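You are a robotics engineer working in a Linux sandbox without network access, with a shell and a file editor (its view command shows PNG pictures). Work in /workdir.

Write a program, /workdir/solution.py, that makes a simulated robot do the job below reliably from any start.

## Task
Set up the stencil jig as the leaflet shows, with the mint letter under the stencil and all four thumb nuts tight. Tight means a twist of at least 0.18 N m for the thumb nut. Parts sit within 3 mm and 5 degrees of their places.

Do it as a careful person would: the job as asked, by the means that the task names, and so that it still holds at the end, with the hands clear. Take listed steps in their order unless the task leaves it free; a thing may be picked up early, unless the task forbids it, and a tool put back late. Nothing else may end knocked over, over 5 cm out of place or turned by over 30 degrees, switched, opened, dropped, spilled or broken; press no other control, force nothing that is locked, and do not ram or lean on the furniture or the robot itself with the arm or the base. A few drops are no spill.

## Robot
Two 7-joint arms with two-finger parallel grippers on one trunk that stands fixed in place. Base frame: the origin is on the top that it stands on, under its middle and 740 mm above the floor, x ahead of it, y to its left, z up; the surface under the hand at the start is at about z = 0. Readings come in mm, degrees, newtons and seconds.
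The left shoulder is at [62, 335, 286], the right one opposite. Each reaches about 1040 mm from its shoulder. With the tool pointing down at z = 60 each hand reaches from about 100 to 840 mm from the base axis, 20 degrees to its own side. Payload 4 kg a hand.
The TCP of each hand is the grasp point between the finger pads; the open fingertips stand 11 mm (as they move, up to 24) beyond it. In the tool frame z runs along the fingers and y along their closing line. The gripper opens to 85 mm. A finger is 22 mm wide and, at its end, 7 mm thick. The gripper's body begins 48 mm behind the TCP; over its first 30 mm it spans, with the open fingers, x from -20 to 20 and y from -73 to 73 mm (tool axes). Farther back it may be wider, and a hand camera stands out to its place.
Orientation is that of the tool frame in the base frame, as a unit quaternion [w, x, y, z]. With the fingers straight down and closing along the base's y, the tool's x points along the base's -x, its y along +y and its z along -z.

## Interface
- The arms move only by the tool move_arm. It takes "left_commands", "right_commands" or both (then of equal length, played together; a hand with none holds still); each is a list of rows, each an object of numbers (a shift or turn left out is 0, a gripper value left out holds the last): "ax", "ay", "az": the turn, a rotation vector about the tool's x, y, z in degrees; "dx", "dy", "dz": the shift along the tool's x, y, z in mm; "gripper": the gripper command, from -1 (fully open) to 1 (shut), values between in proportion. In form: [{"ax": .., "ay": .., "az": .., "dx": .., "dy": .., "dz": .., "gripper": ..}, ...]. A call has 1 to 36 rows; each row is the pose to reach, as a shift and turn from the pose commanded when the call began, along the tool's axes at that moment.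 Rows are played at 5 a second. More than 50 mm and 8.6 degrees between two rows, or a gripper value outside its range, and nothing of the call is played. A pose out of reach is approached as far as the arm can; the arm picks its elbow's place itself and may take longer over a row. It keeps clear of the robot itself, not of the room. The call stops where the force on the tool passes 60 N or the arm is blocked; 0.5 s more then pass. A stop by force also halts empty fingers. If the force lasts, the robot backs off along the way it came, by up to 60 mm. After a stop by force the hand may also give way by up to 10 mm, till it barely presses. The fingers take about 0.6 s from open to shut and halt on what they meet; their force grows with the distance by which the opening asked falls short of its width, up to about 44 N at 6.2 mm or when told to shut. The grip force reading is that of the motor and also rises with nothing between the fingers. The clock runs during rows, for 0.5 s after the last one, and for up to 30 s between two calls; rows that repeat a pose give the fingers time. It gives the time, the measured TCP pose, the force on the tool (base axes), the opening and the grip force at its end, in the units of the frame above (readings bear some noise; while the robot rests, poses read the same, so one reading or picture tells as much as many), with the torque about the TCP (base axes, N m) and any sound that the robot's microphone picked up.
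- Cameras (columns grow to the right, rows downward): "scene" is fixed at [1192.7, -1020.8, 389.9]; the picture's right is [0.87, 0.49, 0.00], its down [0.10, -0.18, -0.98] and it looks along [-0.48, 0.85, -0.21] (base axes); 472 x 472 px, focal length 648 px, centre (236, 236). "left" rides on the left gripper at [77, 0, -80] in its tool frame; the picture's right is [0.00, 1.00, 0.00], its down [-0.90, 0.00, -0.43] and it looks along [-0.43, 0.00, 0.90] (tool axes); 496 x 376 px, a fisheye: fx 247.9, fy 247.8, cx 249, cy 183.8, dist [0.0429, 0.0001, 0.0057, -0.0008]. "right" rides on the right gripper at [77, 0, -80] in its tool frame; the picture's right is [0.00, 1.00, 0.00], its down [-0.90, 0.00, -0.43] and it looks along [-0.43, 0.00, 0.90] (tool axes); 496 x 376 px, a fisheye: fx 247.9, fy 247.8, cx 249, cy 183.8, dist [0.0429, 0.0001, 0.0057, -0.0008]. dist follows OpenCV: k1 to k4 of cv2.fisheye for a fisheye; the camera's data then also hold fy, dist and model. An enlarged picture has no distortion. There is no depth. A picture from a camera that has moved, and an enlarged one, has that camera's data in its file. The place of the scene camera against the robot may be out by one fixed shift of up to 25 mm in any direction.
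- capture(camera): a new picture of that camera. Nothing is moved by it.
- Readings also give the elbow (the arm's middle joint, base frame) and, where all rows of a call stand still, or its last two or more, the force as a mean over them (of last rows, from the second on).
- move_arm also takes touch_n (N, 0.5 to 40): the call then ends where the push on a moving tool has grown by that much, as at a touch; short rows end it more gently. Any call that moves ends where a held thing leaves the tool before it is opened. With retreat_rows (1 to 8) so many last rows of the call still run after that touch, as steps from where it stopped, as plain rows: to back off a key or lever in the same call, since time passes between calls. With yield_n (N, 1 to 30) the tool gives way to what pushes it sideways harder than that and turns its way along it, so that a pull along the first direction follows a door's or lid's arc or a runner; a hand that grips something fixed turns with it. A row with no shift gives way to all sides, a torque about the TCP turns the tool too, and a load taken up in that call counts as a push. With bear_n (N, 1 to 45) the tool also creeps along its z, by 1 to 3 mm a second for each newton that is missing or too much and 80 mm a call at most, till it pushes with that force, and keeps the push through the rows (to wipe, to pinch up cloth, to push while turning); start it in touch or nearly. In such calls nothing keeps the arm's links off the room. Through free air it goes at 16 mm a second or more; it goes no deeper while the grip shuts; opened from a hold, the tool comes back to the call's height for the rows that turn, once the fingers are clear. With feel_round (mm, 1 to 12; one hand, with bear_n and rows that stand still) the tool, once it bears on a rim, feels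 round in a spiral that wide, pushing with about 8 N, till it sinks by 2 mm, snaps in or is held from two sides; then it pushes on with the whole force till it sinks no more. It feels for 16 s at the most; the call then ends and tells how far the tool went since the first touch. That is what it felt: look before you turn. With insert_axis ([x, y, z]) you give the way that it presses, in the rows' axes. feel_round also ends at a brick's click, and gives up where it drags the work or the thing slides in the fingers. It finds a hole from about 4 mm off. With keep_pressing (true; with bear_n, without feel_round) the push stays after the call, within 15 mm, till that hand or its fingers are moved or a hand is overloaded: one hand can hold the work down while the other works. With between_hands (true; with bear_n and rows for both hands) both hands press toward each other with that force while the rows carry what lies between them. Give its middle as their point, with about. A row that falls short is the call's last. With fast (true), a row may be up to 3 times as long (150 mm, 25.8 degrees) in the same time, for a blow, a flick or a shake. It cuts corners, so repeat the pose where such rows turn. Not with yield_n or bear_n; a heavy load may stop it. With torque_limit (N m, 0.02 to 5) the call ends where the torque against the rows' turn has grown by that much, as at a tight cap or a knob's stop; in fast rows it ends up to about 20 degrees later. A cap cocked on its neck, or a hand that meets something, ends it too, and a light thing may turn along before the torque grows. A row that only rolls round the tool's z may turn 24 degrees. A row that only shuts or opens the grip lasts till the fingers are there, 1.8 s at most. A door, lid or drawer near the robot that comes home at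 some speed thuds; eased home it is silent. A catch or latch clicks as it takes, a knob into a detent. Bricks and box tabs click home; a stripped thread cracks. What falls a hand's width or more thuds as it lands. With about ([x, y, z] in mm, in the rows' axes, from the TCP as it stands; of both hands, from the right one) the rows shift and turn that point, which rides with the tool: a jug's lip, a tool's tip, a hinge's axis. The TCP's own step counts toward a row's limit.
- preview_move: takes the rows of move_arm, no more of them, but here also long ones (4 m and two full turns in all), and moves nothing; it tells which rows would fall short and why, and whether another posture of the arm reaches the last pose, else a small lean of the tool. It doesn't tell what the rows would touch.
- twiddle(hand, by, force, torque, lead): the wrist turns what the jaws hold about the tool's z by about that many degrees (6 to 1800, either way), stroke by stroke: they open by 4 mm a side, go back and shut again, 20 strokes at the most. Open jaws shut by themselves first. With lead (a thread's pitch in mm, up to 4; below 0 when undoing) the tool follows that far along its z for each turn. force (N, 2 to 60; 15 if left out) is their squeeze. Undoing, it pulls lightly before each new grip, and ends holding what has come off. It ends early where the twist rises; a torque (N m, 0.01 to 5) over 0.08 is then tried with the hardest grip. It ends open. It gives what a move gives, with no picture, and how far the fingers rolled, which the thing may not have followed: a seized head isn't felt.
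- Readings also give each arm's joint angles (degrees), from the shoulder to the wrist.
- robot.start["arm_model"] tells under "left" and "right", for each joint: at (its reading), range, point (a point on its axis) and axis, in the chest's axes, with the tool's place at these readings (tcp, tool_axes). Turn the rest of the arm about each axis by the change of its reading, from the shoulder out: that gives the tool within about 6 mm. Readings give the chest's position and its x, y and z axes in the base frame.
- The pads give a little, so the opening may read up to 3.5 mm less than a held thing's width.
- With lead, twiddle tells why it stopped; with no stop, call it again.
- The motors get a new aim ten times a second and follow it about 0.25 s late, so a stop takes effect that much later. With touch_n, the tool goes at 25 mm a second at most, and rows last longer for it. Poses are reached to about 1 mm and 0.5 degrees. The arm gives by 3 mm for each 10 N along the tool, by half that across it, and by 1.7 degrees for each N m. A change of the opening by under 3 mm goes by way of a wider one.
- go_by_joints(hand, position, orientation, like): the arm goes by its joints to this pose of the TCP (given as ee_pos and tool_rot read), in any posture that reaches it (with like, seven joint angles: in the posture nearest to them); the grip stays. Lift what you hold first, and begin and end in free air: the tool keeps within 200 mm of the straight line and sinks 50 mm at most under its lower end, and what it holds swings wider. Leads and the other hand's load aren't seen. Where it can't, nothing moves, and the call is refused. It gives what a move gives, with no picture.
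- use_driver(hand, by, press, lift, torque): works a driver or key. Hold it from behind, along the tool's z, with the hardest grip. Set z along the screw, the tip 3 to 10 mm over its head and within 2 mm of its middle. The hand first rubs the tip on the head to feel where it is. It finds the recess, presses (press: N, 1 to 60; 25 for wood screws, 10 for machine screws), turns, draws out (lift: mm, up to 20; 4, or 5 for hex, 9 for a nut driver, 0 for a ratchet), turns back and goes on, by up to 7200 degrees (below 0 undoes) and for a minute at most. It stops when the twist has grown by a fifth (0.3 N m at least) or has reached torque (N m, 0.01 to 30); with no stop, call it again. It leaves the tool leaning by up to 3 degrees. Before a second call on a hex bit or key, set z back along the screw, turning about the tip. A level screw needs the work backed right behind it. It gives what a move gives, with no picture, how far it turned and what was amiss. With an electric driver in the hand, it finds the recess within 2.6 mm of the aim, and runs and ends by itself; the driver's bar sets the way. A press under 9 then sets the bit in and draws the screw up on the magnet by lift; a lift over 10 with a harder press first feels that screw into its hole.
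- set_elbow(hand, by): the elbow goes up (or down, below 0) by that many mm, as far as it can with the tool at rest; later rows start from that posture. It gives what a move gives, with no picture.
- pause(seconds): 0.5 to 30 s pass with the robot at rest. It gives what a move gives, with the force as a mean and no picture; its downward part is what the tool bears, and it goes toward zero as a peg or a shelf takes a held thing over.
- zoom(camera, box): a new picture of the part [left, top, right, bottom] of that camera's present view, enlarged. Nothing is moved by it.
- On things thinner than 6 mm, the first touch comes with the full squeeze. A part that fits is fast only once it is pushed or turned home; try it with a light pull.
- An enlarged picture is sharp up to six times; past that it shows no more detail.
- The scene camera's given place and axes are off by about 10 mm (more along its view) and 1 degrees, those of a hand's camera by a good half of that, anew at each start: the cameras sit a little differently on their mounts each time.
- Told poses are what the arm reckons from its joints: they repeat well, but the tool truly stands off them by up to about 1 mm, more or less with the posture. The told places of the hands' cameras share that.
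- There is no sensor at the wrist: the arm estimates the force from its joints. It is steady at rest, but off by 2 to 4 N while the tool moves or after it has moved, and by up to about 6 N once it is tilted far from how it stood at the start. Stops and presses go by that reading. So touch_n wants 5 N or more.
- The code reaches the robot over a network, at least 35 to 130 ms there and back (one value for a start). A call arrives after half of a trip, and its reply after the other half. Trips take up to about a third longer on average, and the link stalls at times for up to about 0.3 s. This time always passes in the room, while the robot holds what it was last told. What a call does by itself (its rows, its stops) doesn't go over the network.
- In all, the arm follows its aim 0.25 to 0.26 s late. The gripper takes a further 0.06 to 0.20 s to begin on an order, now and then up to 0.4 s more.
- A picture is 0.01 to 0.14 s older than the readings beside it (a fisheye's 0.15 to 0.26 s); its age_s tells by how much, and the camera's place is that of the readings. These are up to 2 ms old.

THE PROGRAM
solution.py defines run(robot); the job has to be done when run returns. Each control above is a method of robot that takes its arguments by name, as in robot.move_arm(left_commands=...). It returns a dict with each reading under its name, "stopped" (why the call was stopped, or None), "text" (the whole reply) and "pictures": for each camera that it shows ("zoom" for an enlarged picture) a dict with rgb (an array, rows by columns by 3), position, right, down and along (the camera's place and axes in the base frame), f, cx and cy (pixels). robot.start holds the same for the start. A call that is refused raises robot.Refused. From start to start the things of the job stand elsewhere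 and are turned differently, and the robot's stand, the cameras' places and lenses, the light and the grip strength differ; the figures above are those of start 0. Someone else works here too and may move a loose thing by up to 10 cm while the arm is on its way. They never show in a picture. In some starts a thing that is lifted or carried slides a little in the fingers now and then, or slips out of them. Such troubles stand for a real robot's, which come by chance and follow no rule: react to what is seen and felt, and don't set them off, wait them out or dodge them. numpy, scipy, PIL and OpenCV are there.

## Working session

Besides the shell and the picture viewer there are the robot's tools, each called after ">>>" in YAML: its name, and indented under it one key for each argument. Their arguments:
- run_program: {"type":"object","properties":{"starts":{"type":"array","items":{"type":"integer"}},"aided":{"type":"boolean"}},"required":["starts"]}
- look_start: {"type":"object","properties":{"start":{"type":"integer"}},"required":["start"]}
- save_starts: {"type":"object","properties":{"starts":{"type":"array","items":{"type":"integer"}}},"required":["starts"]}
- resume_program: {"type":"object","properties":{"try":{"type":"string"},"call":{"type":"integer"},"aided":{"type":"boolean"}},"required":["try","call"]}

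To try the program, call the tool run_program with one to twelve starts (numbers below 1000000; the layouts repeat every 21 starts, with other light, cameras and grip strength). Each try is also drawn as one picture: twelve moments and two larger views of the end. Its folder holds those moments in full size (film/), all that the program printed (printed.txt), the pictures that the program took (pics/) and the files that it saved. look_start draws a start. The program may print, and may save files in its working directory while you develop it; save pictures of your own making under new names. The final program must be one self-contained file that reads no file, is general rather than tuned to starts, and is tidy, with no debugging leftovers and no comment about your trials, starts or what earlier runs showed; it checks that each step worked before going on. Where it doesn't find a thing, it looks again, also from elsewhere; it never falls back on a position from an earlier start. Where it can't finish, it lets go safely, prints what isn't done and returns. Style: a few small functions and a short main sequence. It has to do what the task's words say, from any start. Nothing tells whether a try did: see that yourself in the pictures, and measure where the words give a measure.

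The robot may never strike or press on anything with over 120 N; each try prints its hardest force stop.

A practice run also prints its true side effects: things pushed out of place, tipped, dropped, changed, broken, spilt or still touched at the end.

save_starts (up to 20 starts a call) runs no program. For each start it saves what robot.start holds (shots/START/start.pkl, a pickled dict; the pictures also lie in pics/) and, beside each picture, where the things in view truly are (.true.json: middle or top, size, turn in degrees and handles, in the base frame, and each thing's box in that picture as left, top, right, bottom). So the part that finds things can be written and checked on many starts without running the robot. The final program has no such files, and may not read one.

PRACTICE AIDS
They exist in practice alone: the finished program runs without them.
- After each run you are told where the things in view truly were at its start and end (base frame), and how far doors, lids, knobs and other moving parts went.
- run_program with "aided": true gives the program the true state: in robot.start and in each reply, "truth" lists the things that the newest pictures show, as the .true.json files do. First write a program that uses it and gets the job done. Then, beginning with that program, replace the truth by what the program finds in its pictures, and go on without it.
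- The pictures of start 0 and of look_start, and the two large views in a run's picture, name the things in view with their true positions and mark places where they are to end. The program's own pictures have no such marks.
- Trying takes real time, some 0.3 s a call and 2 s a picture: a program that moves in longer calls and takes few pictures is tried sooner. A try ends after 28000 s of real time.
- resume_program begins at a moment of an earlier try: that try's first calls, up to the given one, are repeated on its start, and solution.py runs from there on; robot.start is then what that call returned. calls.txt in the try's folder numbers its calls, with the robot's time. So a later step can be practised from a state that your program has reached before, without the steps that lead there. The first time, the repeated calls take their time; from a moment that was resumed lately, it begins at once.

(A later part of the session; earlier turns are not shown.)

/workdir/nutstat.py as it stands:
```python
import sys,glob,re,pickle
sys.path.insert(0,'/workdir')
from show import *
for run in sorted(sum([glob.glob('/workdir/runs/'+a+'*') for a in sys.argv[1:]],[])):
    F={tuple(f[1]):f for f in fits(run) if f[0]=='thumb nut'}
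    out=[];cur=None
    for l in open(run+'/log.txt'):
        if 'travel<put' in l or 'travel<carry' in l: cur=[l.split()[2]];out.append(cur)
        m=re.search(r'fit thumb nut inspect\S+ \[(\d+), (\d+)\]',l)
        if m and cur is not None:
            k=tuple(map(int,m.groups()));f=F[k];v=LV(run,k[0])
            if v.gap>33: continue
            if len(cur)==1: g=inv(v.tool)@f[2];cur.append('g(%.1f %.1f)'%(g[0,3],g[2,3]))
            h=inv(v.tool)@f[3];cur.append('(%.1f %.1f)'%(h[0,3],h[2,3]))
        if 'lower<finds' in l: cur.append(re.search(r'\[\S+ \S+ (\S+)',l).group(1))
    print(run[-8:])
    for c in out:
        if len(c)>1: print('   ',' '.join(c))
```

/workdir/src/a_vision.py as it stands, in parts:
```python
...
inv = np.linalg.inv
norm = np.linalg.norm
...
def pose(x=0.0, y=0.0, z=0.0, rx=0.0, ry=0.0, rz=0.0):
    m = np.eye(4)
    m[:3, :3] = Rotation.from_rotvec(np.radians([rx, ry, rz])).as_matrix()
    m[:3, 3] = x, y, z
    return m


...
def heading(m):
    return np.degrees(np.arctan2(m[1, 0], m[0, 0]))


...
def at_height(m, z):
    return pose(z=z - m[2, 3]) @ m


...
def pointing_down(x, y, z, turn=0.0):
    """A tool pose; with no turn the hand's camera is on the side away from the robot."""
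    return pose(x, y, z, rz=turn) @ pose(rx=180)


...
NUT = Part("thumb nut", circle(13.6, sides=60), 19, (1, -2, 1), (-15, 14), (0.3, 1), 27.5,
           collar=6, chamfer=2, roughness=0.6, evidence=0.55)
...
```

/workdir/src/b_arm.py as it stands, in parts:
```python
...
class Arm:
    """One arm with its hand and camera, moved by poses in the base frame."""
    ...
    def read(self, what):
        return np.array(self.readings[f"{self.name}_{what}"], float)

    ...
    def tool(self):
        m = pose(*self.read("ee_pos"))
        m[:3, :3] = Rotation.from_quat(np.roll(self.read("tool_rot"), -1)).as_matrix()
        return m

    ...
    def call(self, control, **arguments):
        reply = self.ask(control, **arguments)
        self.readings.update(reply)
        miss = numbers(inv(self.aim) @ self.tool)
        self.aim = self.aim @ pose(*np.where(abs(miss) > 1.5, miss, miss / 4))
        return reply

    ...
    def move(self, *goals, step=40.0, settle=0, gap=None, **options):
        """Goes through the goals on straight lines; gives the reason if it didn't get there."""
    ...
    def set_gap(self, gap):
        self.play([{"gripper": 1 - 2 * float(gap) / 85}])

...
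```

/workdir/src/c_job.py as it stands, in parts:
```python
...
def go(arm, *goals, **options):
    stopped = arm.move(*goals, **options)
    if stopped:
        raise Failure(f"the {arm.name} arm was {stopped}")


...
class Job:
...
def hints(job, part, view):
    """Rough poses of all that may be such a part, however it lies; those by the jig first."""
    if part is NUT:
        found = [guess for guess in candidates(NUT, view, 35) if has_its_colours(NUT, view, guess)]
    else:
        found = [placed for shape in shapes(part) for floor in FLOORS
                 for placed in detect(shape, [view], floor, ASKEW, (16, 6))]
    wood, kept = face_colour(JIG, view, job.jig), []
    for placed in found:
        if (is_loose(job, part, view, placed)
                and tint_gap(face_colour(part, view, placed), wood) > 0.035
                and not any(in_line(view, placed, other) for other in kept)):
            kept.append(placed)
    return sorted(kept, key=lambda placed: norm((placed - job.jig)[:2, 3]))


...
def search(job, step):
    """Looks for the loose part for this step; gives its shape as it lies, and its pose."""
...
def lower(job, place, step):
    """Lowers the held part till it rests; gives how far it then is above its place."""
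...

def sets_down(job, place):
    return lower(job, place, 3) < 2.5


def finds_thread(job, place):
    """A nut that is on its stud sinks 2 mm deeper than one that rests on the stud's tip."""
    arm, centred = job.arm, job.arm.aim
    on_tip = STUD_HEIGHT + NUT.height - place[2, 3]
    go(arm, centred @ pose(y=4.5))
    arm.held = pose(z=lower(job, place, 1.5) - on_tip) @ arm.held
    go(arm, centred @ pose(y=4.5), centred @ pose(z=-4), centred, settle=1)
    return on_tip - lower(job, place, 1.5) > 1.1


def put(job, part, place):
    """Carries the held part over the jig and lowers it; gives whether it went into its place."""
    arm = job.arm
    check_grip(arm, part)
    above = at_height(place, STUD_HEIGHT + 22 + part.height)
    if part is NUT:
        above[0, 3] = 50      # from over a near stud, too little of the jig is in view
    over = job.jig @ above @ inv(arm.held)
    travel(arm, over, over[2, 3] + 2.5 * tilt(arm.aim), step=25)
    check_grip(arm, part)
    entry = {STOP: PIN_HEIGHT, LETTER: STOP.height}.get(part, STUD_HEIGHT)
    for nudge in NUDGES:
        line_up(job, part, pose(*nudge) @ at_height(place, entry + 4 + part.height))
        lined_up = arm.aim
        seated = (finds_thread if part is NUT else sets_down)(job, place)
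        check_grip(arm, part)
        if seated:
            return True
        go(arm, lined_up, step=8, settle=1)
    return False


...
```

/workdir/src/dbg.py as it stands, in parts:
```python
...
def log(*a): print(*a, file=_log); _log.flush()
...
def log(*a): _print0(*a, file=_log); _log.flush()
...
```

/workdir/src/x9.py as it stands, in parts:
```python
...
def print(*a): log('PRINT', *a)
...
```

```bash
cd /workdir && cp old/final_030.py solution.py; cut -c1-420 runs/033_start1003/log.txt; ls runs/033_start1003/pics | grep png | tr '\n' ' '
```

```text
t: 655.4
left_ee_pos: [380.9, -69.6, 89.0]
left_tool_rot: [-0.007, 1.0, -0.002, 0.007]
left_wrist_force: [-1.1, 1.0, -3.8]
left_torque: [-0.02, -0.01, 0.17]
left_finger_gap: 27.2
left_grip_force: 43.0
left_joint angles: [60.2, 41.1, 13.7, 90.4, -10.2, 49.9, -43.0]
left_elbow: [202.9, 92.0, 602.0]
right_ee_pos: [479.4, -459.6, 290.0]
right_tool_rot: [0.001, 1.0, -0.002, -0.001]
right_wrist_force: [-0.1, -2.3, 2.1]
right_torque: [0.43, 0.06, 0.0]
right_finger_gap: 42.0
right_grip_force: 0.0
right_joint angles: [-11.4, 18.9, 8.2, 86.8, -2.6, 74.6, 19.7]
right_elbow: [193.1, -361.9, 684.0]
left joints allow a turn about the tool's z of: [270.0, -170.0]
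chest position: [0.1, 0.1, 285.9]
chest axes: [[1.0, 0.0, 0.0], [0.0, 1.0, 0.0], [0.0, 0.0, 1.0]]
stopped in row 9 (left hand): the force on the tool changed by as much as was asked; the commanded pose now lies on the row's line, as far along 
    {'name': 'stencil jig', 'centre': [461.0, -131.0, 33.0], 'size': [240.0, 220.0, 65.0], 'yaw': 90.0, 'tilt': 0, 'foot_top_z': [0.0, 65.0]}
    {'name': 'thumb nut', 'centre': [541.0, -192.0, 66.0], 'size': [28.0, 28.0, 19.0], 'yaw': 86.0, 'tilt': 0, 'foot_top_z': [57.0, 76.0]}
    {'name': 'thumb nut', 'centre': [619.0, -213.0, 10.0], 'size': [28.0, 28.0, 19.0], 'yaw': 77.0, 'tilt': 0, 'foot_top_z': [0.0, 19.0]}
    {'name': 'thumb nut', 'centre': [655.0, -37.0, 10.0], 'size': [28.0, 28.0, 19.0], 'yaw': 73.0, 'tilt': 0, 'foot_top_z': [0.0, 19.0]}
    {'name': 'thumb nut', 'centre': [381.0, -69.0, 72.0], 'size': [28.0, 28.0, 19.0], 'yaw': 103.0, 'tilt': 0, 'foot_top_z': [63.0, 82.0]}
#1 t664.3 l run<<module> [380.4 -70.1 94.7 1.1 -0.9 -170.2] F [1.1 0.4 0.2] T [-0.19 0.09 0.04] gap 40.8 0.1 {'by': 170, 'torque': 0.25, 'lead': 1.0} ['fingers rolled: 170.0', 'strokes: 2']
    {'name': 'stencil jig', 'centre': [461.0, -130.0, 33.0], 'size': [240.0, 220.0, 65.0], 'yaw': 90.0, 'tilt': 0, 'foot_top_z': [0.0, 65.0]}
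    {'name': 'thumb nut', 'centre': [541.0, -192.0, 66.0], 'size': [28.0, 28.0, 19.0], 'yaw': 86.0, 'tilt': 0, 'foot_top_z': [57.0, 76.0]}
    {'name': 'thumb nut', 'centre': [619.0, -213.0, 10.0], 'size': [28.0, 28.0, 19.0], 'yaw': 77.0, 'tilt': 0, 'foot_top_z': [0.0, 19.0]}
    {'name': 'thumb nut', 'centre': [655.0, -37.0, 10.0], 'size': [28.0, 28.0, 19.0], 'yaw': 73.0, 'tilt': 0, 'foot_top_z': [0.0, 19.0]}
    {'name': 'thumb nut', 'centre': [382.0, -69.0, 72.0], 'size': [28.0, 28.0, 19.0], 'yaw': -65.0, 'tilt': 0, 'foot_top_z': [63.0, 82.0]}
#2 t681.5 l run<<module> [381.4 -69.8 94.7 0.9 -0.8 140] F [1 -1.2 -0.7] T [0.17 0.17 0.09] gap 41.2 0.0 {'by': 170, 'torque': 0.25, 'lead': 1.0} ['fingers rolled: 170.0', 'strokes: 2']
#3 t705.5 l run<<module> [380.7 -69.2 93.8 0.5 -0.8 150.3] F [-0.5 0 -0.2] T [-0.18 -0.03 0.01] gap 41.2 0.0 {'by': 170, 'torque': 0.25, 'lead': 1.0} ['fingers rolled: 170.0', 'strokes: 3']
#4 t729.7 l run<<module> [381 -69.2 94.3 0.3 -1.2 160.3] F [-1.9 -1.1 -0.7] T [-0.05 -0.25 0.04] gap 41.2 0.1 {'by': 170, 'torque': 0.25, 'lead': 1.0} ['fingers rolled: 170.0', 'strokes: 3']
    {'name': 'stencil jig', 'centre': [461.0, -131.0, 33.0], 'size': [240.0, 220.0, 65.0], 'yaw': 90.0, 'tilt': 0, 'foot_top_z': [0.0, 65.0]}
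    {'name': 'thumb nut', 'centre': [541.0, -192.0, 66.0], 'size': [28.0, 28.0, 19.0], 'yaw': 86.0, 'tilt': 0, 'foot_top_z': [57.0, 76.0]}
    {'name': 'thumb nut', 'centre': [619.0, -213.0, 10.0], 'size': [28.0, 28.0, 19.0], 'yaw': 77.0, 'tilt': 0, 'foot_top_z': [0.0, 19.0]}
    {'name': 'thumb nut', 'centre': [655.0, -37.0, 10.0], 'size': [28.0, 28.0, 19.0], 'yaw': 73.0, 'tilt': 0, 'foot_top_z': [0.0, 19.0]}
    {'name': 'thumb nut', 'centre': [381.0, -69.0, 71.0], 'size': [28.0, 28.0, 19.0], 'yaw': 146.0, 'tilt': 0, 'foot_top_z': [62.0, 81.0]}
#5 t746.7 l run<<module> [380.8 -69.2 93.9 -0.1 -1.1 110.1] F [-0.3 -0.2 -1.3] T [0.04 -0.09 -0.19] gap 41.2 0.1 {'by': 170, 'torque': 0.25, 'lead': 1.0} ['fingers rolled: 170.0', 'strokes: 2']
328_left.png 329_zoom.png 330_zoom.png 333_left.png 334_zoom.png 335_zoom.png 337_left.png 338_zoom.png 339_zoom.png 342_left.png 343_zoom.png 344_zoom.png 346_left.png 347_zoom.png 348_zoom.png 351_left.png 352_zoom.png 353_zoom.png 
```

```bash
cd /workdir && cat > src/x11.py <<'E'


def run(robot):
    log([l for l in robot.start['text'].split('\n') if not l.startswith(('right', 'chest'))])
    r = robot.capture(camera='scene')
    for t in r['truth']:
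        if 'nut' in t['name']: log(t)
E
cat src/a_vision.py src/b_arm.py src/c_job.py src/dbg.py src/x11.py > solution.py
```

```text
(no output)
```

>>> resume_program:
  try: "032_start1003"
  call: 286
  aided: true

```text
start 1003: the program ran to its end; ended at 716 s after 1 calls; force stops 0; side effects: none; picture: runs/034_start1003/film.png
truly, at the start (base frame, mm): stencil jig middle [460.0, -130.0, 33.0], turned 90.0 degrees; side rail middle [440.0, 42.0, 9.0], turned 90.0 degrees; end stop middle [528.0, 212.0, 8.0], turned 61.0 degrees; side rail middle [464.0, 112.0, 9.0], turned 92.0 degrees; end stop middle [341.0, 207.0, 8.0], turned 75.0 degrees; small serif letter middle [428.0, -502.0, 9.0], turned 70.0 degrees; stencil frame middle [476.0, -345.0, 7.0], turned 92.0 degrees; thumb nut middle [624.0, -316.0, 10.0], turned 128.0 degrees; thumb nut middle [619.0, -213.0, 10.0], turned 77.0 degrees; thumb nut middle [655.0, -37.0, 10.0], turned 73.0 degrees; thumb nut middle [649.0, 72.0, 10.0], turned 112.0 degrees; leaflet middle [191.0, -14.0, 133.0], turned 88.0 degrees
truly, at the end (base frame, mm): stencil jig middle [461.0, -130.0, 33.0], turned 89.0 degrees; side rail middle [460.0, -191.0, 35.0], turned 89.0 degrees; end stop middle [533.0, -131.0, 34.0], turned 89.0 degrees; side rail middle [462.0, -70.0, 35.0], turned 90.0 degrees; small serif letter middle [462.0, -130.0, 35.0], turned 89.0 degrees; stencil frame middle [461.0, -130.0, 50.0], turned 90.0 degrees; thumb nut middle [541.0, -192.0, 66.0], turned 86.0 degrees; thumb nut middle [619.0, -213.0, 10.0], turned 77.0 degrees; thumb nut middle [655.0, -37.0, 10.0], turned 73.0 degrees; thumb nut middle [382.0, -68.0, 71.0], turned 15.0 degrees; leaflet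 middle [191.0, -14.0, 133.0], turned 88.0 degrees
```

```bash
cd /workdir && cp old/final_030.py solution.py; cat runs/034_start1003/log.txt
```

```text
['t: 715.8', 'left_ee_pos: [381.4, -68.4, 89.4]', 'left_tool_rot: [0.015, -0.707, 0.707, 0.001]', 'left_wrist_force: [-1.4, -0.9, -0.9]', 'left_mean force: [-1.27, -0.61, -1.17]', 'left_torque: [0.03, -0.16, 0.06]', 'left_finger_gap: 41.2', 'left_grip_force: 0.0', 'left_joint angles: [42.5, 42.2, -15.8, 89.6, 15.9, 50.8, 25.4]', 'left_elbow: [270.9, 144.0, 599.1]', 'fingers rolled: 810.0', 'strokes: 6']
{'name': 'thumb nut', 'centre': [541.0, -192.0, 66.0], 'size': [28.0, 28.0, 19.0], 'yaw': 86.0, 'tilt': 0, 'foot_top_z': [57.0, 76.0]}
{'name': 'thumb nut', 'centre': [619.0, -213.0, 10.0], 'size': [28.0, 28.0, 19.0], 'yaw': 77.0, 'tilt': 0, 'foot_top_z': [0.0, 19.0]}
{'name': 'thumb nut', 'centre': [655.0, -37.0, 10.0], 'size': [28.0, 28.0, 19.0], 'yaw': 73.0, 'tilt': 0, 'foot_top_z': [0.0, 19.0]}
{'name': 'thumb nut', 'centre': [382.0, -68.0, 71.0], 'size': [28.0, 28.0, 19.0], 'yaw': 15.0, 'tilt': 0, 'foot_top_z': [61.0, 80.0]}
```

```bash
cd /workdir && cat > /tmp/q.py <<'E'
import glob
for run in sorted(glob.glob('/workdir/runs/03[02]_*')):
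    C=[l.split() for l in open(run+'/calls.txt')];t=[float(c[1]) for c in C];k=[c[3] for c in C]
    out=[]
    for i in range(len(C)):
        if k[i]=='twiddle' and k[i-2]!='twiddle':
            tw=[];j=i
            while j<len(C) and k[j]=='twiddle': tw.append(round(t[j]-t[j-1]));j+=2
            out.append('(%.1f %.1f %s)'%(t[i-3]-t[i-4],t[i-1]-t[i-2],' '.join(map(str,tw))))
    print(run[-9:],*out)
E
python3 /tmp/q.py; python3 nutstat.py 029 | head -70; grep -n -A8 "lower<finds" runs/029_start130/log.txt | cut -c1-260 | sed -n 12,22p
```

```text
_start147 (2.1 2.3 62 61 54 12 12) (2.0 2.1 60 61 44 14 12) (2.1 2.3 61 61 45 12 12) (1.9 2.4 62 61 53 15 12)
_start148 (2.3 2.5 60 61 54 14 12) (2.1 2.2 62 61 44 15 16) (2.2 2.4 61 61 45 12 13) (2.4 2.5 62 61 46 12 12)
_start149 (2.1 2.4 61 61 53 12 12) (2.1 2.2 61 61 44 12 14) (2.2 2.4 61 61 44 7 12) (2.1 2.2 60 60 53 13 11)
_start150 (2.2 2.6 61 61 52 15 8) (2.2 2.4 61 62 44 13 12) (2.4 2.5 60 61 44 12 16) (2.1 2.4 61 60 53 12 16)
_start151 (2.3 2.8 60 61 62 7 15) (2.0 2.3 61 61 44 15 8) (2.2 2.5 60 61 44 7 8) (2.1 2.4 60 61 54 8 7)
_start153 (2.1 2.5 60 62 61 12 13) (2.1 2.5 61 60 44 13 8) (2.0 2.3 60 61 53 16 16) (1.9 2.1 59 60 45 8 12)
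_start154 (2.3 2.3 61 61 54 14 12) (2.1 2.5 61 61 44 12 16) (2.1 2.4 61 61 44 13 8) (2.1 2.4 61 62 53 12 12)
_start155 (2.3 2.5 62 61 53 13 12) (2.2 2.3 62 60 53 12 12) (2.3 2.6 60 62 46 12 12) (2.2 2.5 63 61 44 12 12)
_start156 (2.3 2.5 60 61 54 12 13) (1.8 2.3 60 61 44 12 14) (2.1 2.4 61 61 45 15 16) (2.1 2.3 60 61 54 12 12)
_start157 (2.1 2.4 61 61 53 13 8) (1.9 2.2 61 61 44 12 7) (2.1 2.3 60 61 44 13 7) (2.0 2.3 61 60 53 12 16)
_start158 (2.3 2.6 61 61 53 7 6) (2.2 2.3 61 61 44 8 8) (2.3 2.5 61 61 44 7 8) (2.3 2.4 61 61 53 8 8)
_start159 (2.1 2.4 62 60 53 14 16) (2.2 2.5 61 61 44 12 15) (2.3 2.4 61 61 44 13 8) (2.0 2.2 60 62 53 15 16)
start1003 (2.2 2.6 60 61 53 12 11) (2.1 2.4 49) (1.8 2.3 60 61 53 14 13) (2.3 2.3 60 61 54 12 11) (2.1 2.1 60 61 54 12 12)
_start160 (2.4 2.5 62 60 53 12 11) (2.1 2.3 60 62 45 12 12) (2.2 2.5 61 62 54 12 12) (2.1 2.5 60 61 54 12 12)
_start161 (2.2 2.6 62 61 54 7 12) (1.9 2.2 61 63 44 8 12) (2.4 2.6 60 61 54 15 12) (2.2 2.4 62 62 53 12 7)
_start162 (2.3 2.4 60 60 52 15 15) (2.0 2.2 61 61 44 12 15) (2.3 2.5 60 60 54 8 15) (2.0 2.4 61 60 45 13 6)
_start163 (2.3 2.3 61 60 53 16 7) (2.0 2.3 61 61 44 14 12) (2.1 2.4 60 61 54 12 16) (2.0 2.3 60 61 53 12 12)
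_start165 (2.2 2.4 60 61 54 13 13) (2.1 2.3 60 61 45 13 12) (2.1 2.3 61 60 44 12 15) (2.0 2.4 61 61 46 15 12)
_start166 (2.1 2.3 60 60 53 13 12) (1.9 2.2 62 62 46 12 13) (2.1 2.4 63 60 44 11 12) (2.0 2.3 62 61 44 11 12)
_start167 (2.2 2.3 62 60 53 13 12) (1.8 2.2 61 61 44 14 11) (2.2 2.5 62 62 46 14 12) (2.0 2.2 60 62 54 12 12)
start2017 (2.2 2.5 61 62 53 13 12) (2.2 2.3 62 63 47 12 12) (2.1 2.5 62 61 45 12 13) (2.2 2.2 62 61 54 12 13)
start3011 (2.1 2.6 61 61 53 13 14) (2.2 2.3 60 61 45 14 12) (2.2 2.4 60 61 44 12 12) (2.0 2.5 60 61 53 12 8)
start4021 (2.0 2.2 60 61 54 13 11) (2.0 2.2 61 61 44 12 16) (2.2 2.4 62 61 44 13 16) (2.1 2.2 60 61 52 12 12)
start5009 (2.1 2.3 61 61 53 12 12) (2.3 2.5 62 61 44 12 12) (2.5 2.5 60 62 44 15 12) (2.1 2.3 62 61 52 8 12)
start127
    r g(-0.2 7.8) (-0.1 7.8) (-0.2 7.8) 91.8 89.6
    l g(-0.1 7.7) (0.3 7.7) (0.2 7.7) 91.6 89.5
    l g(-0.2 8.2) (-0.6 8.2) (-0.3 8.2) 92.3 90.1
    r g(-0.6 6.9) (-0.8 6.9) (-0.9 6.9) (-0.9 6.9) 91.1 88.7
start130
    r g(-0.1 7.6) (0.4 7.6) (-0.0 7.6) (0.2 7.6) (0.2 7.6) 91.6 89.4
    r g(-0.3 7.4) (0.3 7.4) (0.2 7.4) (0.1 7.4) 91.4 89.4
    l g(-0.5 7.4) (-0.1 7.4) (-0.5 7.4) (-0.5 7.4) 91.2 89.3
    l g(0.4 7.6) (0.3 7.6) (0.7 7.6) 91.6 89.1
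start132
    r g(0.0 7.6) (0.0 7.6) (-0.0 7.6) 91.4 89.1
    l g(0.2 7.5) (0.5 7.5) (0.3 7.5) (0.5 7.5) 91.5 89.2
    r g(-0.4 8.3) (-0.2 8.3) (-0.5 8.3) (-0.5 8.3) 92.1 89.8
    r g(0.5 7.6) (0.7 7.6) (0.1 7.6) (1.0 7.6) (0.9 7.6) 91.7 89.7
start134
    r g(-0.2 7.7) (0.2 7.7) (0.1 7.7) (0.0 7.7) 91.8 89.1
    l g(-0.0 8.3) (1.3 8.3) (0.9 8.3) (0.7 8.3) 92.7 90.1
    l g(-0.4 8.1) (-0.3 8.1) (-0.4 8.1) (-0.2 8.1) 91.8 89.5
    r g(0.1 7.7) (0.2 7.7) (0.4 7.7) (0.2 7.7) 91.6 89.3
start136
    r g(0.0 7.6) (0.3 7.6) (0.1 7.6) 91.3 89
    l g(-0.1 7.5) (-0.1 7.5) (-0.1 7.5) (-0.2 7.5) 91.4 89.1
    l g(-0.3 7.9) (0.1 7.9) (-0.0 7.9) (-0.0 7.9) 91.6 89.5
    r g(-0.6 8.1) (-0.7 8.1) (-0.7 8.1) (-0.8 8.1) 91.9 89.7
start137
    r g(-0.1 7.7) (0.1 7.7) (-0.3 7.7) (-0.1 7.7) (-0.2 7.7) 91.3 89.4
    l g(-0.2 7.1) (0.1 7.1) (0.2 7.1) (0.1 7.1) 91.2 89.2
    l g(-0.0 7.4) (0.5 7.4) (0.7 7.4) (0.0 7.4) 91.6 89.6
    r g(-0.2 8.2) (0.0 8.2) (-0.2 8.2) (-0.2 8.2) 91.7 89.4
start138
    r g(-0.3 7.9) (-0.0 7.9) (0.0 7.9) (0.4 7.9) 91.6 89.5
    l g(0.7 8.3) (1.3 8.3) (1.5 8.3) 92.2 89.9
    l g(0.2 7.4) (0.3 7.4) (0.1 7.4) (0.2 7.4) 90.8 88.7
    r g(0.5 7.7) (0.2 7.7) (0.6 7.7) (0.6 7.7) 91 89.3
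start139
    r g(0.3 7.5) (0.7 7.5) (0.4 7.5) (0.7 7.5) (0.7 7.5) 91.5 89.5
    l g(0.0 8.2) (0.1 8.2) (0.6 8.2) 92 89.9
    r g(1.2 8.2) (1.0 8.2) (0.5 8.2) 91.9 89.7
    r g(-0.4 8.1) (-0.8 8.1) (-0.7 8.1) (-0.7 8.1) 92.1 89.6
start141
    r g(0.3 7.7) (0.6 7.7) (0.7 7.7) (0.0 7.7) 91.7 89.5
    l g(0.1 8.0) (-0.3 8.0) (0.2 8.0) (-0.1 8.0) 92.5 90.3
    l g(0.5 7.4) (0.3 7.4) (0.5 7.4) (0.7 7.4) 91.8 89.8
    r g(0.3 7.7) (0.1 7.7) (0.2 7.7) (0.2 7.7) 91.3 89.3
start142
    r g(-0.1 7.8) (0.0 7.8) (0.2 7.8) (0.3 7.8) (0.4 7.8) (-0.1 7.8) 91.8 89.7
    l g(0.4 8.0) (0.5 8.0) (0.6 8.0) (0.7 8.0) 91.9 89.6
    r g(-0.1 7.7) (0.5 7.7) (0.2 7.7) (-0.2 7.7) 91.8 89.9
    r g(0.5 7.8) (0.4 7.8) (0.7 7.8) (0.5 7.8) 91.7 89.5
start144
    r g(0.1 8.0) (0.0 8.0) (-0.1 8.0) (-0.2 8.0) 91 89
    l g(-0.8 8.3) (-0.8 8.3) (-0.5 8.3) (-1.0 8.3) 91.8 89.8
    l g(-0.2 7.9) (0.4 7.9) (-0.3 7.9) 91.9 89.5
    l g(0.5 7.7) (0.3 7.7) (0.4 7.7) 91.7 89.6
start146
    r g(-0.1 8.1) (0.4 8.1) (0.2 8.1) (0.4 8.1) 91.6 89.4
    l g(-0.3 7.9) (0.1 7.9) (0.0 7.9) 91.9 89.4
    l g(0.2 8.2) (0.3 8.2) (0.3 8.2) (0.3 8.2) (-0.1 8.2) (0.4 8.2) 91.8 89.7
    r g(0.2 8.0) (0.5 8.0) (0.6 8.0) (0.8 8.0) 91.9 89.7
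--
225:#218 t510.5 r lower<finds_thread [380.8 127.5 91.4 0.3 -0.2 -0.1] F [-1 -1.5 0.9] T [0.22 -0.07 0.18] gap 27.2 36.0 {'touch_n': 9} ['stopped in row 8 (right hand): TOUCH']
226-#219 t511.9 r finds_thread<put [381.1 131.2 95.4 0.3 -0.3 -0.1] F [1.5 1.9 -0.9] T [-0.23 0.16 0.23] gap 27.2 35.7  
227:#220 t513.5 r lower<finds_thread [381.9 131.3 89.4 0.1 -0.6 0.1] F [1.9 1.6 -2.1] T [0.09 0.24 0.12] gap 27.2 35.3 {'touch_n': 9} ['stopped in row 5 (right hand): TOUCH']
228-#221 t573.6 r turn_nut<<genexpr> [381 131.9 89 -0.3 0 -90] F [-1.6 1.9 -0.9] T [-0.1 -0.25 0.37] gap 41.2 0.0 {'by': 810, 'torque': 0.25, 'lead': 1.0} ['fingers rolled: 810.0', 'strokes: 6']
229-#222 t576.6 r turn_nut<<genexpr> [381.3 132.6 86.4 -0.3 0.2 0.1] F [-0.1 -0.1 0.6] T [0.26 -0.16 0.13] gap 41.2 0.1  
230-#223 t637.0 r turn_nut<<genexpr> [381.3 132.1 83.8 -0.8 0.8 -90.2] F [0 0.9 0.7] T [-0.12 0.13 0.13] gap 41.2 0.0 {'by': 810, 'torque': 0.25, 'lead': 1.0} ['fingers rolled: 810.0', 'strokes: 6']
231-#224 t640.0 r turn_nut<<genexpr> [381.3 132.2 85.6 -0.6 0.7 0] F [-0.6 0.6 1.8] T [-0.13 -0.28 0.02] gap 41.2 0.1  
232-#225 t706.7 r turn_nut<<genexpr> [381.4 132.4 83.7 -0.5 0.4 11.3] F [-0.6 1.1 -0.9] T [0.06 -0.11 0.27] gap 41.2 0.0 {'by': 810, 'torque': 0.25, 'lead': 1.0} ['fingers rolled: 699.0', 'strokes: 7', 'stopped: the twist at the wrist rose to the torque asked 
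233-#226 t707.7 r turn_nut<<genexpr> [381.3 132.8 85.9 -0.3 0.5 0.2] F [-0.3 -1.1 -0.5] T [0.29 -0.3 0.17] gap 41.2 0.0  
234-#227 t715.7 r turn_nut<tighten [381.3 132.3 85.7 -0.1 0.6 -60] F [-0.9 1 -0.3] T [-0.16 -0.28 0.14] gap 42.4 0.0 {'by': 60, 'torque': 0.4, 'lead': 1.0} ['fingers rolled: 60.0', 'strokes: 1']
```

```bash
cd /workdir && cat > tw.py <<'E'
import glob,re,sys
for run in sorted(sum([glob.glob('/workdir/runs/'+a+'*') for a in sys.argv[1:]],[])):
    L=[l for l in open(run+'/log.txt') if l.startswith('#')]
    z=lambda l: re.search(r'\[\S+ \S+ (\S+)',l).group(1)
    fz=lambda l: re.search(r'F \[\S+ \S+ (\S+)\]',l).group(1)
    out=[]
    for i,l in enumerate(L):
        if "'by':" in l and "'by':" not in L[i-2]:
            row=re.search(r'row (\d+)',L[i-1])
            s=f"{l.split()[2]} {z(L[i-1])} F{fz(L[i-1])} r{row and row[1]} -> {z(l)}"
            j=i;tot=0
            while j<len(L) and "'by': 810" in L[j]: tot+=float(re.search(r'rolled: ([\d.]+)',L[j])[1]);j+=2
            out.append(s+f' {tot:.0f}')
    print(run[-8:],' | '.join(out))
E
python3 tw.py 029 024 023
```

```text
start111 r 88.7 F0.6 r9 -> 86.6 2183 | l 89.5 F2.2 r8 -> 87.2 2166 | r 89.6 F0.4 r9 -> 87.2 2163 | r 89.8 F-1.6 r8 -> 88.1 2181
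start118 r 89.4 F1.6 r9 -> 87.9 2163 | l 89.5 F1.3 r6 -> 86.9 2175 | r 89.5 F1.1 r10 -> 89 2169 | r 90 F0.1 r5 -> 87.2 2259
start121 r 89 F0.9 r9 -> 86.8 2183 | l 90 F0.5 r8 -> 86.3 2166 | r 90 F1.3 r9 -> 87.8 2163 | r 90.2 F3.5 r8 -> 86.9 2181
start123 r 89.2 F-0.1 r9 -> 87.1 2169 | l 89.3 F-0.2 r8 -> 86.5 2166 | l 89.1 F1.4 r8 -> 87.7 2162 | l 89.9 F-0.9 r8 -> 86.6 2176
start105 r 89.3 F0.8 r10 -> 86.5 2169 | l 89.8 F-0.4 r9 -> 87.5 2172 | l 89.7 F1.4 r9 -> 87.6 2162 | r 90.1 F2 r8 -> 87.9 2185
start106 r 90 F2.1 r8 -> 87.9 2168 | l 90.1 F0 r7 -> 91.8 2410 | l 89.2 F0.5 r8 -> 91.2 2162 | r 89.7 F1.9 r8 -> 87.6 2178
start107 r 89.6 F1.8 r9 -> 88.3 2163 | l 90 F1.1 r9 -> 87.8 2176 | l 89.2 F0.8 r9 -> 86.9 2162 | r 90.1 F0.1 r9 -> 88.2 2173
start108 r 89.4 F0.9 r8 -> 87 2163 | l 89.8 F-0.3 r8 -> 87.1 2150 | l 89.6 F0.2 r9 -> 88.4 2162 | r 89.5 F0 r7 -> 86.8 2173
start109 r 89 F0.4 r9 -> 87.3 2175 | l 89.3 F1.7 r8 -> 87 2166 | l 89.4 F2.7 r9 -> 87.3 2162 | r 90.2 F1.1 r8 -> 89.3 2179
start112 r 89.3 F2.1 r8 -> 86.9 2163 | l 89.2 F1.5 r8 -> 87.3 2176 | l 89.9 F-0.1 r8 -> 86.8 2172 | r 89.1 F0.6 r8 -> 88 2173
start114 r 89.4 F-0.6 r9 -> 86.1 2175 | l 89.1 F4.4 r6 -> 87 2166 | l 89.6 F0.9 r9 -> 87.2 2162 | r 89.7 F-0.6 r9 -> 87.7 2178
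start116 r 89.5 F0.2 r8 -> 86.7 2163 | l 89.2 F0.2 r8 -> 86.6 2176 | l 89.4 F-0.1 r9 -> 87.2 2162 | r 89.4 F0.2 r8 -> 87.5 2173
start119 r 89.1 F0.9 r9 -> 86.7 2195 | r 89.7 F0.1 r9 -> 87.3 2159 | l 89.4 F2.1 r9 -> 86.8 2162 | l 89.4 F3.2 r9 -> 87 2191
start120 r 89.1 F0 r9 -> 86.5 2163 | l 88.7 F0.7 r5 -> 86.6 2176 | l 89.2 F1.4 r9 -> 86.8 2161 | r 89.6 F1.9 r8 -> 87 2173
start124 r 89.8 F1.6 r9 -> 87.5 2175 | l 89.4 F0.6 r8 -> 86.5 2172 | l 89.4 F1.9 r9 -> 86.9 2162 | l 89.3 F1.9 r9 -> 86.8 2176
start125 r 89.5 F1.1 r9 -> 86.5 2180 | l 89.1 F2.2 r5 -> 87.1 2166 | l 89.2 F1.5 r8 -> 86.5 2162 | r 91.1 F0.1 r5 -> 89.9 2329
start127 r 89.6 F0.8 r9 -> 87.2 2169 | l 89.5 F1.8 r8 -> 87.5 2166 | l 90.1 F1.1 r9 -> 87.5 2162 | r 88.7 F0.1 r9 -> 86.8 2179
start130 r 89.4 F1 r10 -> 88.4 2175 | r 89.4 F-2.1 r5 -> 89 2319 | l 89.3 F-0.2 r9 -> 86.9 2168 | l 89.1 F0.7 r9 -> 87.1 2175
start132 r 89.1 F2 r9 -> 87 2143 | l 89.2 F2 r9 -> 86.9 2166 | r 89.8 F1.4 r6 -> 88.9 2163 | r 89.7 F1.3 r8 -> 87.4 2181
start134 r 89.1 F1.1 r9 -> 86.9 2169 | l 90.1 F1.4 r9 -> 88 2150 | l 89.5 F1.1 r9 -> 87.5 2162 | r 89.3 F1.6 r8 -> 86.9 2173
start136 r 89 F1.6 r9 -> 86.8 2163 | l 89.1 F1.2 r9 -> 87 2176 | l 89.5 F1 r9 -> 86.6 2162 | r 89.7 F1.8 r8 -> 87.5 2173
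start137 r 89.4 F3.4 r9 -> 86.2 2163 | l 89.2 F-0.9 r9 -> 87.6 2176 | l 89.6 F-0.9 r9 -> 87.2 2162 | r 89.4 F5.1 r8 -> 87.1 2179
start138 r 89.5 F0.2 r9 -> 87.9 2169 | l 89.9 F2 r8 -> 88 2176 | l 88.7 F2.1 r9 -> 86.9 2162 | r 89.3 F-0.1 r9 -> 87.2 2173
start139 r 89.5 F1.1 r8 -> 87.5 2163 | l 89.9 F3 r8 -> 87.6 2150 | r 89.7 F0.3 r10 -> 87.9 2175 | r 89.6 F-0.6 r8 -> 86.8 2173
start141 r 89.5 F2.2 r9 -> 86.4 2163 | l 90.3 F2.6 r8 -> 90 2176 | l 89.8 F2.6 r9 -> 89.6 2161 | r 89.3 F1.3 r8 -> 86.8 2173
start142 r 89.7 F3.3 r8 -> 86.9 2183 | l 89.6 F0.7 r9 -> 87.3 2166 | r 89.9 F1.7 r9 -> 87.6 2163 | r 89.5 F1.4 r8 -> 87.3 2181
start144 r 89 F1.3 r10 -> 87.3 2175 | l 89.8 F-0.2 r9 -> 86.6 2166 | l 89.5 F1.2 r9 -> 87.3 2162 | l 89.6 F0.3 r8 -> 87.3 2175
start146 r 89.4 F0.1 r10 -> 85.8 2169 | l 89.4 F-0.4 r9 -> 86.8 2166 | l 89.7 F1.9 r9 -> 86.6 2162 | r 89.7 F1.1 r9 -> 87.3 2179
```

```bash
cd /workdir && cat > src/x12.py <<'E'


def run(robot):
    readings = dict(robot.start)
    arm = Arm(robot, "left", readings)
    rng = np.random.default_rng(SEED)
    cx, cy = arm.tool[:2, 3]
    def nut():
        T = robot.capture(camera='scene')['truth']
        N = [t for t in T if 'nut' in t['name'] and norm(np.subtract(t['centre'][:2], (cx, cy))) < 12]
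        J = [t for t in T if 'jig' in t['name']]
        return (N[0]['foot_top_z'], N[0]['tilt'], J[0]['centre'], J[0]['tilt']) if N else None
    for k in range(TRIALS):
        variant = VARIANTS[k % len(VARIANTS)]
        if k % len(VARIANTS) == 0: r, a = rng.uniform(*RADII), rng.uniform(0, 6.28)
        x, y = cx + r * np.cos(a), cy + r * np.sin(a)
        arm.move(pointing_down(x, y, 100), pointing_down(x, y, 95.5), settle=1)
        why = arm.move(pointing_down(x, y, 81), step=1.5, touch_n=9)
        z0 = arm.tool[2, 3]
        head = f"{k} {variant} off {x - cx:.1f} {y - cy:.1f} {str(why)[11:17]} z {z0}"
        if z0 > 90.3:
            log('RES', head, 'refused'); continue
        if variant == 'push': arm.move(arm.aim @ pose(z=2), settle=1)
        if variant == 'bear': arm.move(arm.aim, settle=4, bear_n=7)
        if variant == 'rock': arm.move(arm.aim @ pose(rz=-60), arm.aim, bear_n=7)
        z1 = arm.tool[2, 3]
        arm.call("twiddle", hand='left', by=160, torque=0.25, lead=1.0)
        z2 = arm.tool[2, 3]
        h = heading(arm.tool)
        arm.move(pointing_down(cx, cy, 88.8, h), settle=1)
        arm.set_gap(0)
        if arm.gap < 20:
            log('RES', head, 'FELL'); return
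        arm.move(pointing_down(cx, cy, 92.5, h), step=1, settle=3)
        z3, f = arm.tool[2, 3], arm.read('wrist_force')[2]
        log('RES', head, z1, z2, 'pull', z3, f, nut())
        arm.move(pointing_down(cx, cy, 89.5, h), step=1)
        arm.move(pointing_down(cx, cy, 90, h / 2), pointing_down(cx, cy, 90.5, 0), pointing_down(cx, cy, 91, 100))
        arm.move(pointing_down(cx, cy, 98, 100), step=2)
        arm.move(pointing_down(cx, cy, 100, 0))
E
(cat src/a_vision.py src/b_arm.py src/c_job.py src/dbg.py src/x12.py; echo "SEED, TRIALS, RADII, VARIANTS = 1, 32, (0.5, 1.5), ('none', 'push', 'bear', 'rock')") > solution.py
```

```text
(no output)
```

>>> resume_program:
  try: "032_start1003"
  call: 281
  aided: true

```text
start 1003: the program ran to its end; ended at 1425 s after 308 calls; force stops 0; side effects: st nut3 is still touched; picture: runs/035_start1003/film.png
truly, at the start (base frame, mm): stencil jig middle [460.0, -130.0, 33.0], turned 90.0 degrees; side rail middle [440.0, 42.0, 9.0], turned 90.0 degrees; end stop middle [528.0, 212.0, 8.0], turned 61.0 degrees; side rail middle [464.0, 112.0, 9.0], turned 92.0 degrees; end stop middle [341.0, 207.0, 8.0], turned 75.0 degrees; small serif letter middle [428.0, -502.0, 9.0], turned 70.0 degrees; stencil frame middle [476.0, -345.0, 7.0], turned 92.0 degrees; thumb nut middle [624.0, -316.0, 10.0], turned 128.0 degrees; thumb nut middle [619.0, -213.0, 10.0], turned 77.0 degrees; thumb nut middle [655.0, -37.0, 10.0], turned 73.0 degrees; thumb nut middle [649.0, 72.0, 10.0], turned 112.0 degrees; leaflet middle [191.0, -14.0, 133.0], turned 88.0 degrees
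truly, at the end (base frame, mm): stencil jig middle [460.0, -132.0, 33.0], turned 90.0 degrees; side rail middle [460.0, -193.0, 35.0], turned 90.0 degrees; end stop middle [533.0, -132.0, 34.0], turned 90.0 degrees; side rail middle [461.0, -71.0, 35.0], turned 90.0 degrees; end stop middle [389.0, -131.0, 34.0], turned 90.0 degrees; small serif letter middle [462.0, -132.0, 35.0], turned 90.0 degrees; stencil frame middle [461.0, -131.0, 50.0], turned 90.0 degrees; thumb nut middle [540.0, -193.0, 66.0], turned 87.0 degrees; thumb nut middle [619.0, -213.0, 10.0], turned 77.0 degrees; thumb nut middle [655.0, -37.0, 10.0], turned 73.0 degrees; thumb nut middle [382.0, -70.0, 83.0], turned 111.0 degrees; leaflet middle [191.0, -14.0, 133.0], turned 88.0 degrees
```

```bash
cd /workdir && cp old/final_030.py solution.py; grep RES runs/035_start1003/log.txt
```

```text
RES 0 none off 1.0 -0.3 row 7  z 92.4 refused
RES 1 push off 1.0 -0.3 row 8  z 90.4 refused
RES 2 bear off 1.0 -0.3 row 8  z 90.1 90.1 84.3 pull 89.4 -5.9 ([63.0, 82.0], 0, [461.0, -131.0, 33.0], 0)
RES 3 rock off 1.0 -0.3 row 9  z 89.6 89.6 84.0 pull 92.3 -0.7 ([66.0, 85.0], 0, [460.0, -131.0, 33.0], 0)
RES 4 none off 0.6 -0.2 row 10 z 85.9 85.9 85.5 pull 88.7 -6.5 ([63.0, 82.0], 0, [461.0, -132.0, 33.0], 0)
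RES 5 push off 0.6 -0.2 row 9  z 89.0 89.0 86.6 pull 89.7 -8.5 ([63.0, 82.0], 0, [461.0, -131.0, 33.0], 0)
RES 6 bear off 0.6 -0.2 row 9  z 89.0 89.0 85.6 pull 89.3 -8.5 ([63.0, 83.0], 0, [461.0, -131.0, 33.0], 0)
RES 7 rock off 0.6 -0.2 row 9  z 88.9 86.5 82.7 pull 89.5 -6.9 ([63.0, 82.0], 0, [461.0, -132.0, 33.0], 0)
RES 8 none off -0.7 0.4 row 9  z 89.2 89.2 88.7 pull 89.9 -8.9 ([63.0, 83.0], 0, [461.0, -132.0, 33.0], 0)
RES 9 push off -0.7 0.4 row 10 z 86.9 86.9 84.4 pull 89.9 -9.3 ([63.0, 82.0], 0, [461.0, -132.0, 33.0], 0)
RES 10 bear off -0.7 0.4 row 9  z 89.7 89.7 86.0 pull 90.2 -6.6 ([64.0, 83.0], 0, [461.0, -132.0, 33.0], 0)
RES 11 rock off -0.7 0.4 row 10 z 87.6 85.1 82.5 pull 89.6 -7.1 ([63.0, 83.0], 0, [461.0, -132.0, 33.0], 0)
RES 12 none off -1.1 0.7 row 10 z 89.4 89.4 89.0 pull 89.3 -8.1 ([64.0, 83.0], 0, [459.0, -132.0, 33.0], 0)
RES 13 push off -1.1 0.7 row 9  z 88.3 88.3 86.2 pull 90.1 -7.4 ([64.0, 83.0], 0, [461.0, -131.0, 33.0], 0)
RES 14 bear off -1.1 0.7  z 82.3 82.3 79.3 pull 89.8 -7.2 ([63.0, 82.0], 0, [460.0, -131.0, 33.0], 0)
RES 15 rock off -1.1 0.7 row 9  z 89.8 86.8 83.3 pull 89.9 -6.8 ([64.0, 83.0], 1, [461.0, -132.0, 34.0], 0)
RES 16 none off 1.0 0.2 row 9  z 88.6 88.6 88.1 pull 88.8 -9.4 ([63.0, 82.0], 0, [461.0, -131.0, 33.0], 0)
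RES 17 push off 1.0 0.2 row 9  z 88.8 88.8 86.6 pull 88.8 -7.5 ([63.0, 82.0], 0, [461.0, -131.0, 33.0], 0)
RES 18 bear off 1.0 0.2 row 8  z 90.9 refused
RES 19 rock off 1.0 0.2 row 8  z 91.1 refused
RES 20 none off -1.2 -0.3 row 5  z 92.1 refused
RES 21 push off -1.2 -0.3 row 9  z 89.0 88.9 86.6 pull 89.6 -10.2 ([63.0, 82.0], 0, [461.0, -132.0, 33.0], 0)
RES 22 bear off -1.2 -0.3 row 5  z 91.1 refused
RES 23 rock off -1.2 -0.3 row 8  z 89.2 86.7 83.2 pull 89.8 -8.8 ([63.0, 82.0], 0, [461.0, -132.0, 33.0], 0)
RES 24 none off 0.2 -0.8 row 9  z 89.4 89.4 89.0 pull 89.1 -6.4 ([63.0, 82.0], 0, [461.0, -131.0, 33.0], 0)
RES 25 push off 0.2 -0.8 row 8  z 89.0 89.0 86.7 pull 89.8 -6.3 ([63.0, 82.0], 0, [461.0, -132.0, 33.0], 0)
RES 26 bear off 0.2 -0.8 row 5  z 90.9 refused
RES 27 rock off 0.2 -0.8 row 9  z 89.6 86.6 82.8 pull 89.2 -8.5 ([63.0, 82.0], 0, [462.0, -132.0, 33.0], 0)
RES 28 none off -0.8 0.2 row 9  z 89.3 89.3 88.8 pull 89.1 -5.9 ([63.0, 82.0], 0, [460.0, -132.0, 33.0], 0)
RES 29 push off -0.8 0.2 row 9  z 89.4 89.4 86.8 pull 89.6 -8.6 ([63.0, 82.0], 0, [461.0, -132.0, 33.0], 0)
RES 30 bear off -0.8 0.2 row 8  z 89.8 89.7 86.1 pull 89.7 -10.0 ([63.0, 82.0], 0, [461.0, -132.0, 33.0], 0)
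RES 31 rock off -0.8 0.2 row 9  z 89.2 86.5 82.4 pull 89.6 -8.6 ([63.0, 82.0], 0, [461.0, -131.0, 33.0], 0)
```

```bash
cd /workdir && cp src/c_job.py old/c_job_030.py && python3 - <<'E'
s=open('src/c_job.py').read()
s=s.replace('''def finds_thread(job, place):
    """A nut that is on its stud''','''def finds_stud(job, place):
    """A nut that is on its stud''')
s=s.replace('''    return on_tip - lower(job, place, 1.5) > 1.1

''','''    return on_tip - lower(job, place, 1.5) > 1.1


def takes_thread(job, place):
    """Gives the nut its first turn, and lets go only if it then holds against a light pull."""
    arm, stud = job.arm, job.jig @ place
    start, pushed, turned, pulled, eased, undone = (
        stud @ pose(z=z, rz=turn) @ inv(stud) @ arm.aim
        for z, turn in ((0, 0), (-1.5, 0), (-1.5, -120), (3, -120), (0, -120), (2, 60)))
    go(arm, pushed, turned, pulled, step=1, settle=2)
    arm.aim = pulled
    if (pulled - arm.tool)[2, 3] < 1.5:
        go(arm, start, undone)
        return False
    job.turned = 120
    go(arm, eased)
    arm.set_gap(NUT.width + 12)
    go(arm, start)
    return True

''')
s=s.replace('''        seated = (finds_thread if part is NUT else sets_down)(job, place)
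''','''        if part is NUT:
            seated = finds_stud(job, place) and takes_thread(job, place)
        else:
            seated = lower(job, place, 3) < 2.5
''')
s=s.replace('''def sets_down(job, place):
    return lower(job, place, 3) < 2.5


''','')
open('src/c_job.py','w').write(s)
E
cat > src/x13.py <<'E'


def run(robot):
    readings = dict(robot.start)
    arm = Arm(robot, HAND, readings)
    rng = np.random.default_rng(SEED)
    cx, cy = arm.tool[:2, 3]
    job = Job(arm, None, [], pose(cx, cy, 26))
    seen = {}
    def nut():
        T = robot.capture(camera='scene')['truth']
        N = [t for t in T if 'nut' in t['name'] and norm(np.subtract(t['centre'][:2], (cx, cy))) < 12]
        J = [t for t in T if 'jig' in t['name']]
        return (N[0]['foot_top_z'][0], N[0]['tilt'], J[0]['centre'], J[0]['tilt']) if N else None
    go0 = go
    def go1(arm, *goals, **o):
        go0(arm, *goals, **o)
        if len(goals) == 3: seen['s'] = f"lag {goals[-1][2, 3] - arm.tool[2, 3]:.1f} F {arm.read('wrist_force')} {nut()}"
    globals()['go'] = go1
    for k in range(TRIALS):
        r, a = rng.uniform(*RADII), rng.uniform(0, 6.28)
        x, y = cx + r * np.cos(a), cy + r * np.sin(a)
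        job.jig = pose(x, y, 26)
        arm.move(pointing_down(x, y, 100), pointing_down(x, y, 95.5), settle=1)
        why = arm.move(pointing_down(x, y, 81), step=1.5, touch_n=9)
        z0 = arm.tool[2, 3]
        head = f"{k} off {x - cx:.1f} {y - cy:.1f} {str(why)[11:17]} z {z0}"
        if z0 > 90.7:
            log('RES', head, 'refused'); continue
        ok = takes_thread(job, pose(z=50))
        log('RES', head, ok, seen['s'])
        if ok:
            arm.move(pointing_down(cx, cy, 88.8, -100), settle=1)
            arm.set_gap(0)
            if arm.gap < 20:
                log('RES', head, 'FELL'); return
            arm.move(pointing_down(cx, cy, 90, 0), pointing_down(cx, cy, 91, 100))
        arm.move(at_height(arm.aim, 98), step=2)
        arm.move(pointing_down(cx, cy, 100, 0))
E
(cat src/a_vision.py src/b_arm.py src/c_job.py src/dbg.py src/x13.py; echo "HAND, SEED, TRIALS, RADII = 'left', 2, 45, (0.3, 1.4)") > solution.py
```

```text
(no output)
```

>>> resume_program:
  try: "032_start1003"
  call: 281
  aided: true

```text
start 1003: the program ran to its end; ended at 1622 s after 405 calls; force stops 0; side effects: st nut3 is still touched; picture: runs/036_start1003/film.png
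truly, at the start (base frame, mm): stencil jig middle [460.0, -130.0, 33.0], turned 90.0 degrees; side rail middle [440.0, 42.0, 9.0], turned 90.0 degrees; end stop middle [528.0, 212.0, 8.0], turned 61.0 degrees; side rail middle [464.0, 112.0, 9.0], turned 92.0 degrees; end stop middle [341.0, 207.0, 8.0], turned 75.0 degrees; small serif letter middle [428.0, -502.0, 9.0], turned 70.0 degrees; stencil frame middle [476.0, -345.0, 7.0], turned 92.0 degrees; thumb nut middle [624.0, -316.0, 10.0], turned 128.0 degrees; thumb nut middle [619.0, -213.0, 10.0], turned 77.0 degrees; thumb nut middle [655.0, -37.0, 10.0], turned 73.0 degrees; thumb nut middle [649.0, 72.0, 10.0], turned 112.0 degrees; leaflet middle [191.0, -14.0, 133.0], turned 88.0 degrees
truly, at the end (base frame, mm): stencil jig middle [460.0, -133.0, 33.0], turned 89.0 degrees; side rail middle [459.0, -194.0, 35.0], turned 89.0 degrees; end stop middle [533.0, -134.0, 34.0], turned 89.0 degrees; side rail middle [461.0, -73.0, 35.0], turned 89.0 degrees; small serif letter middle [461.0, -134.0, 35.0], turned 89.0 degrees; stencil frame middle [460.0, -133.0, 50.0], turned 89.0 degrees; thumb nut middle [539.0, -195.0, 66.0], turned 86.0 degrees; thumb nut middle [619.0, -213.0, 10.0], turned 77.0 degrees; thumb nut middle [655.0, -37.0, 10.0], turned 73.0 degrees; thumb nut middle [378.0, -69.0, 75.0], turned -157.0 degrees; leaflet middle [191.0, -14.0, 133.0], turned 88.0 degrees
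```

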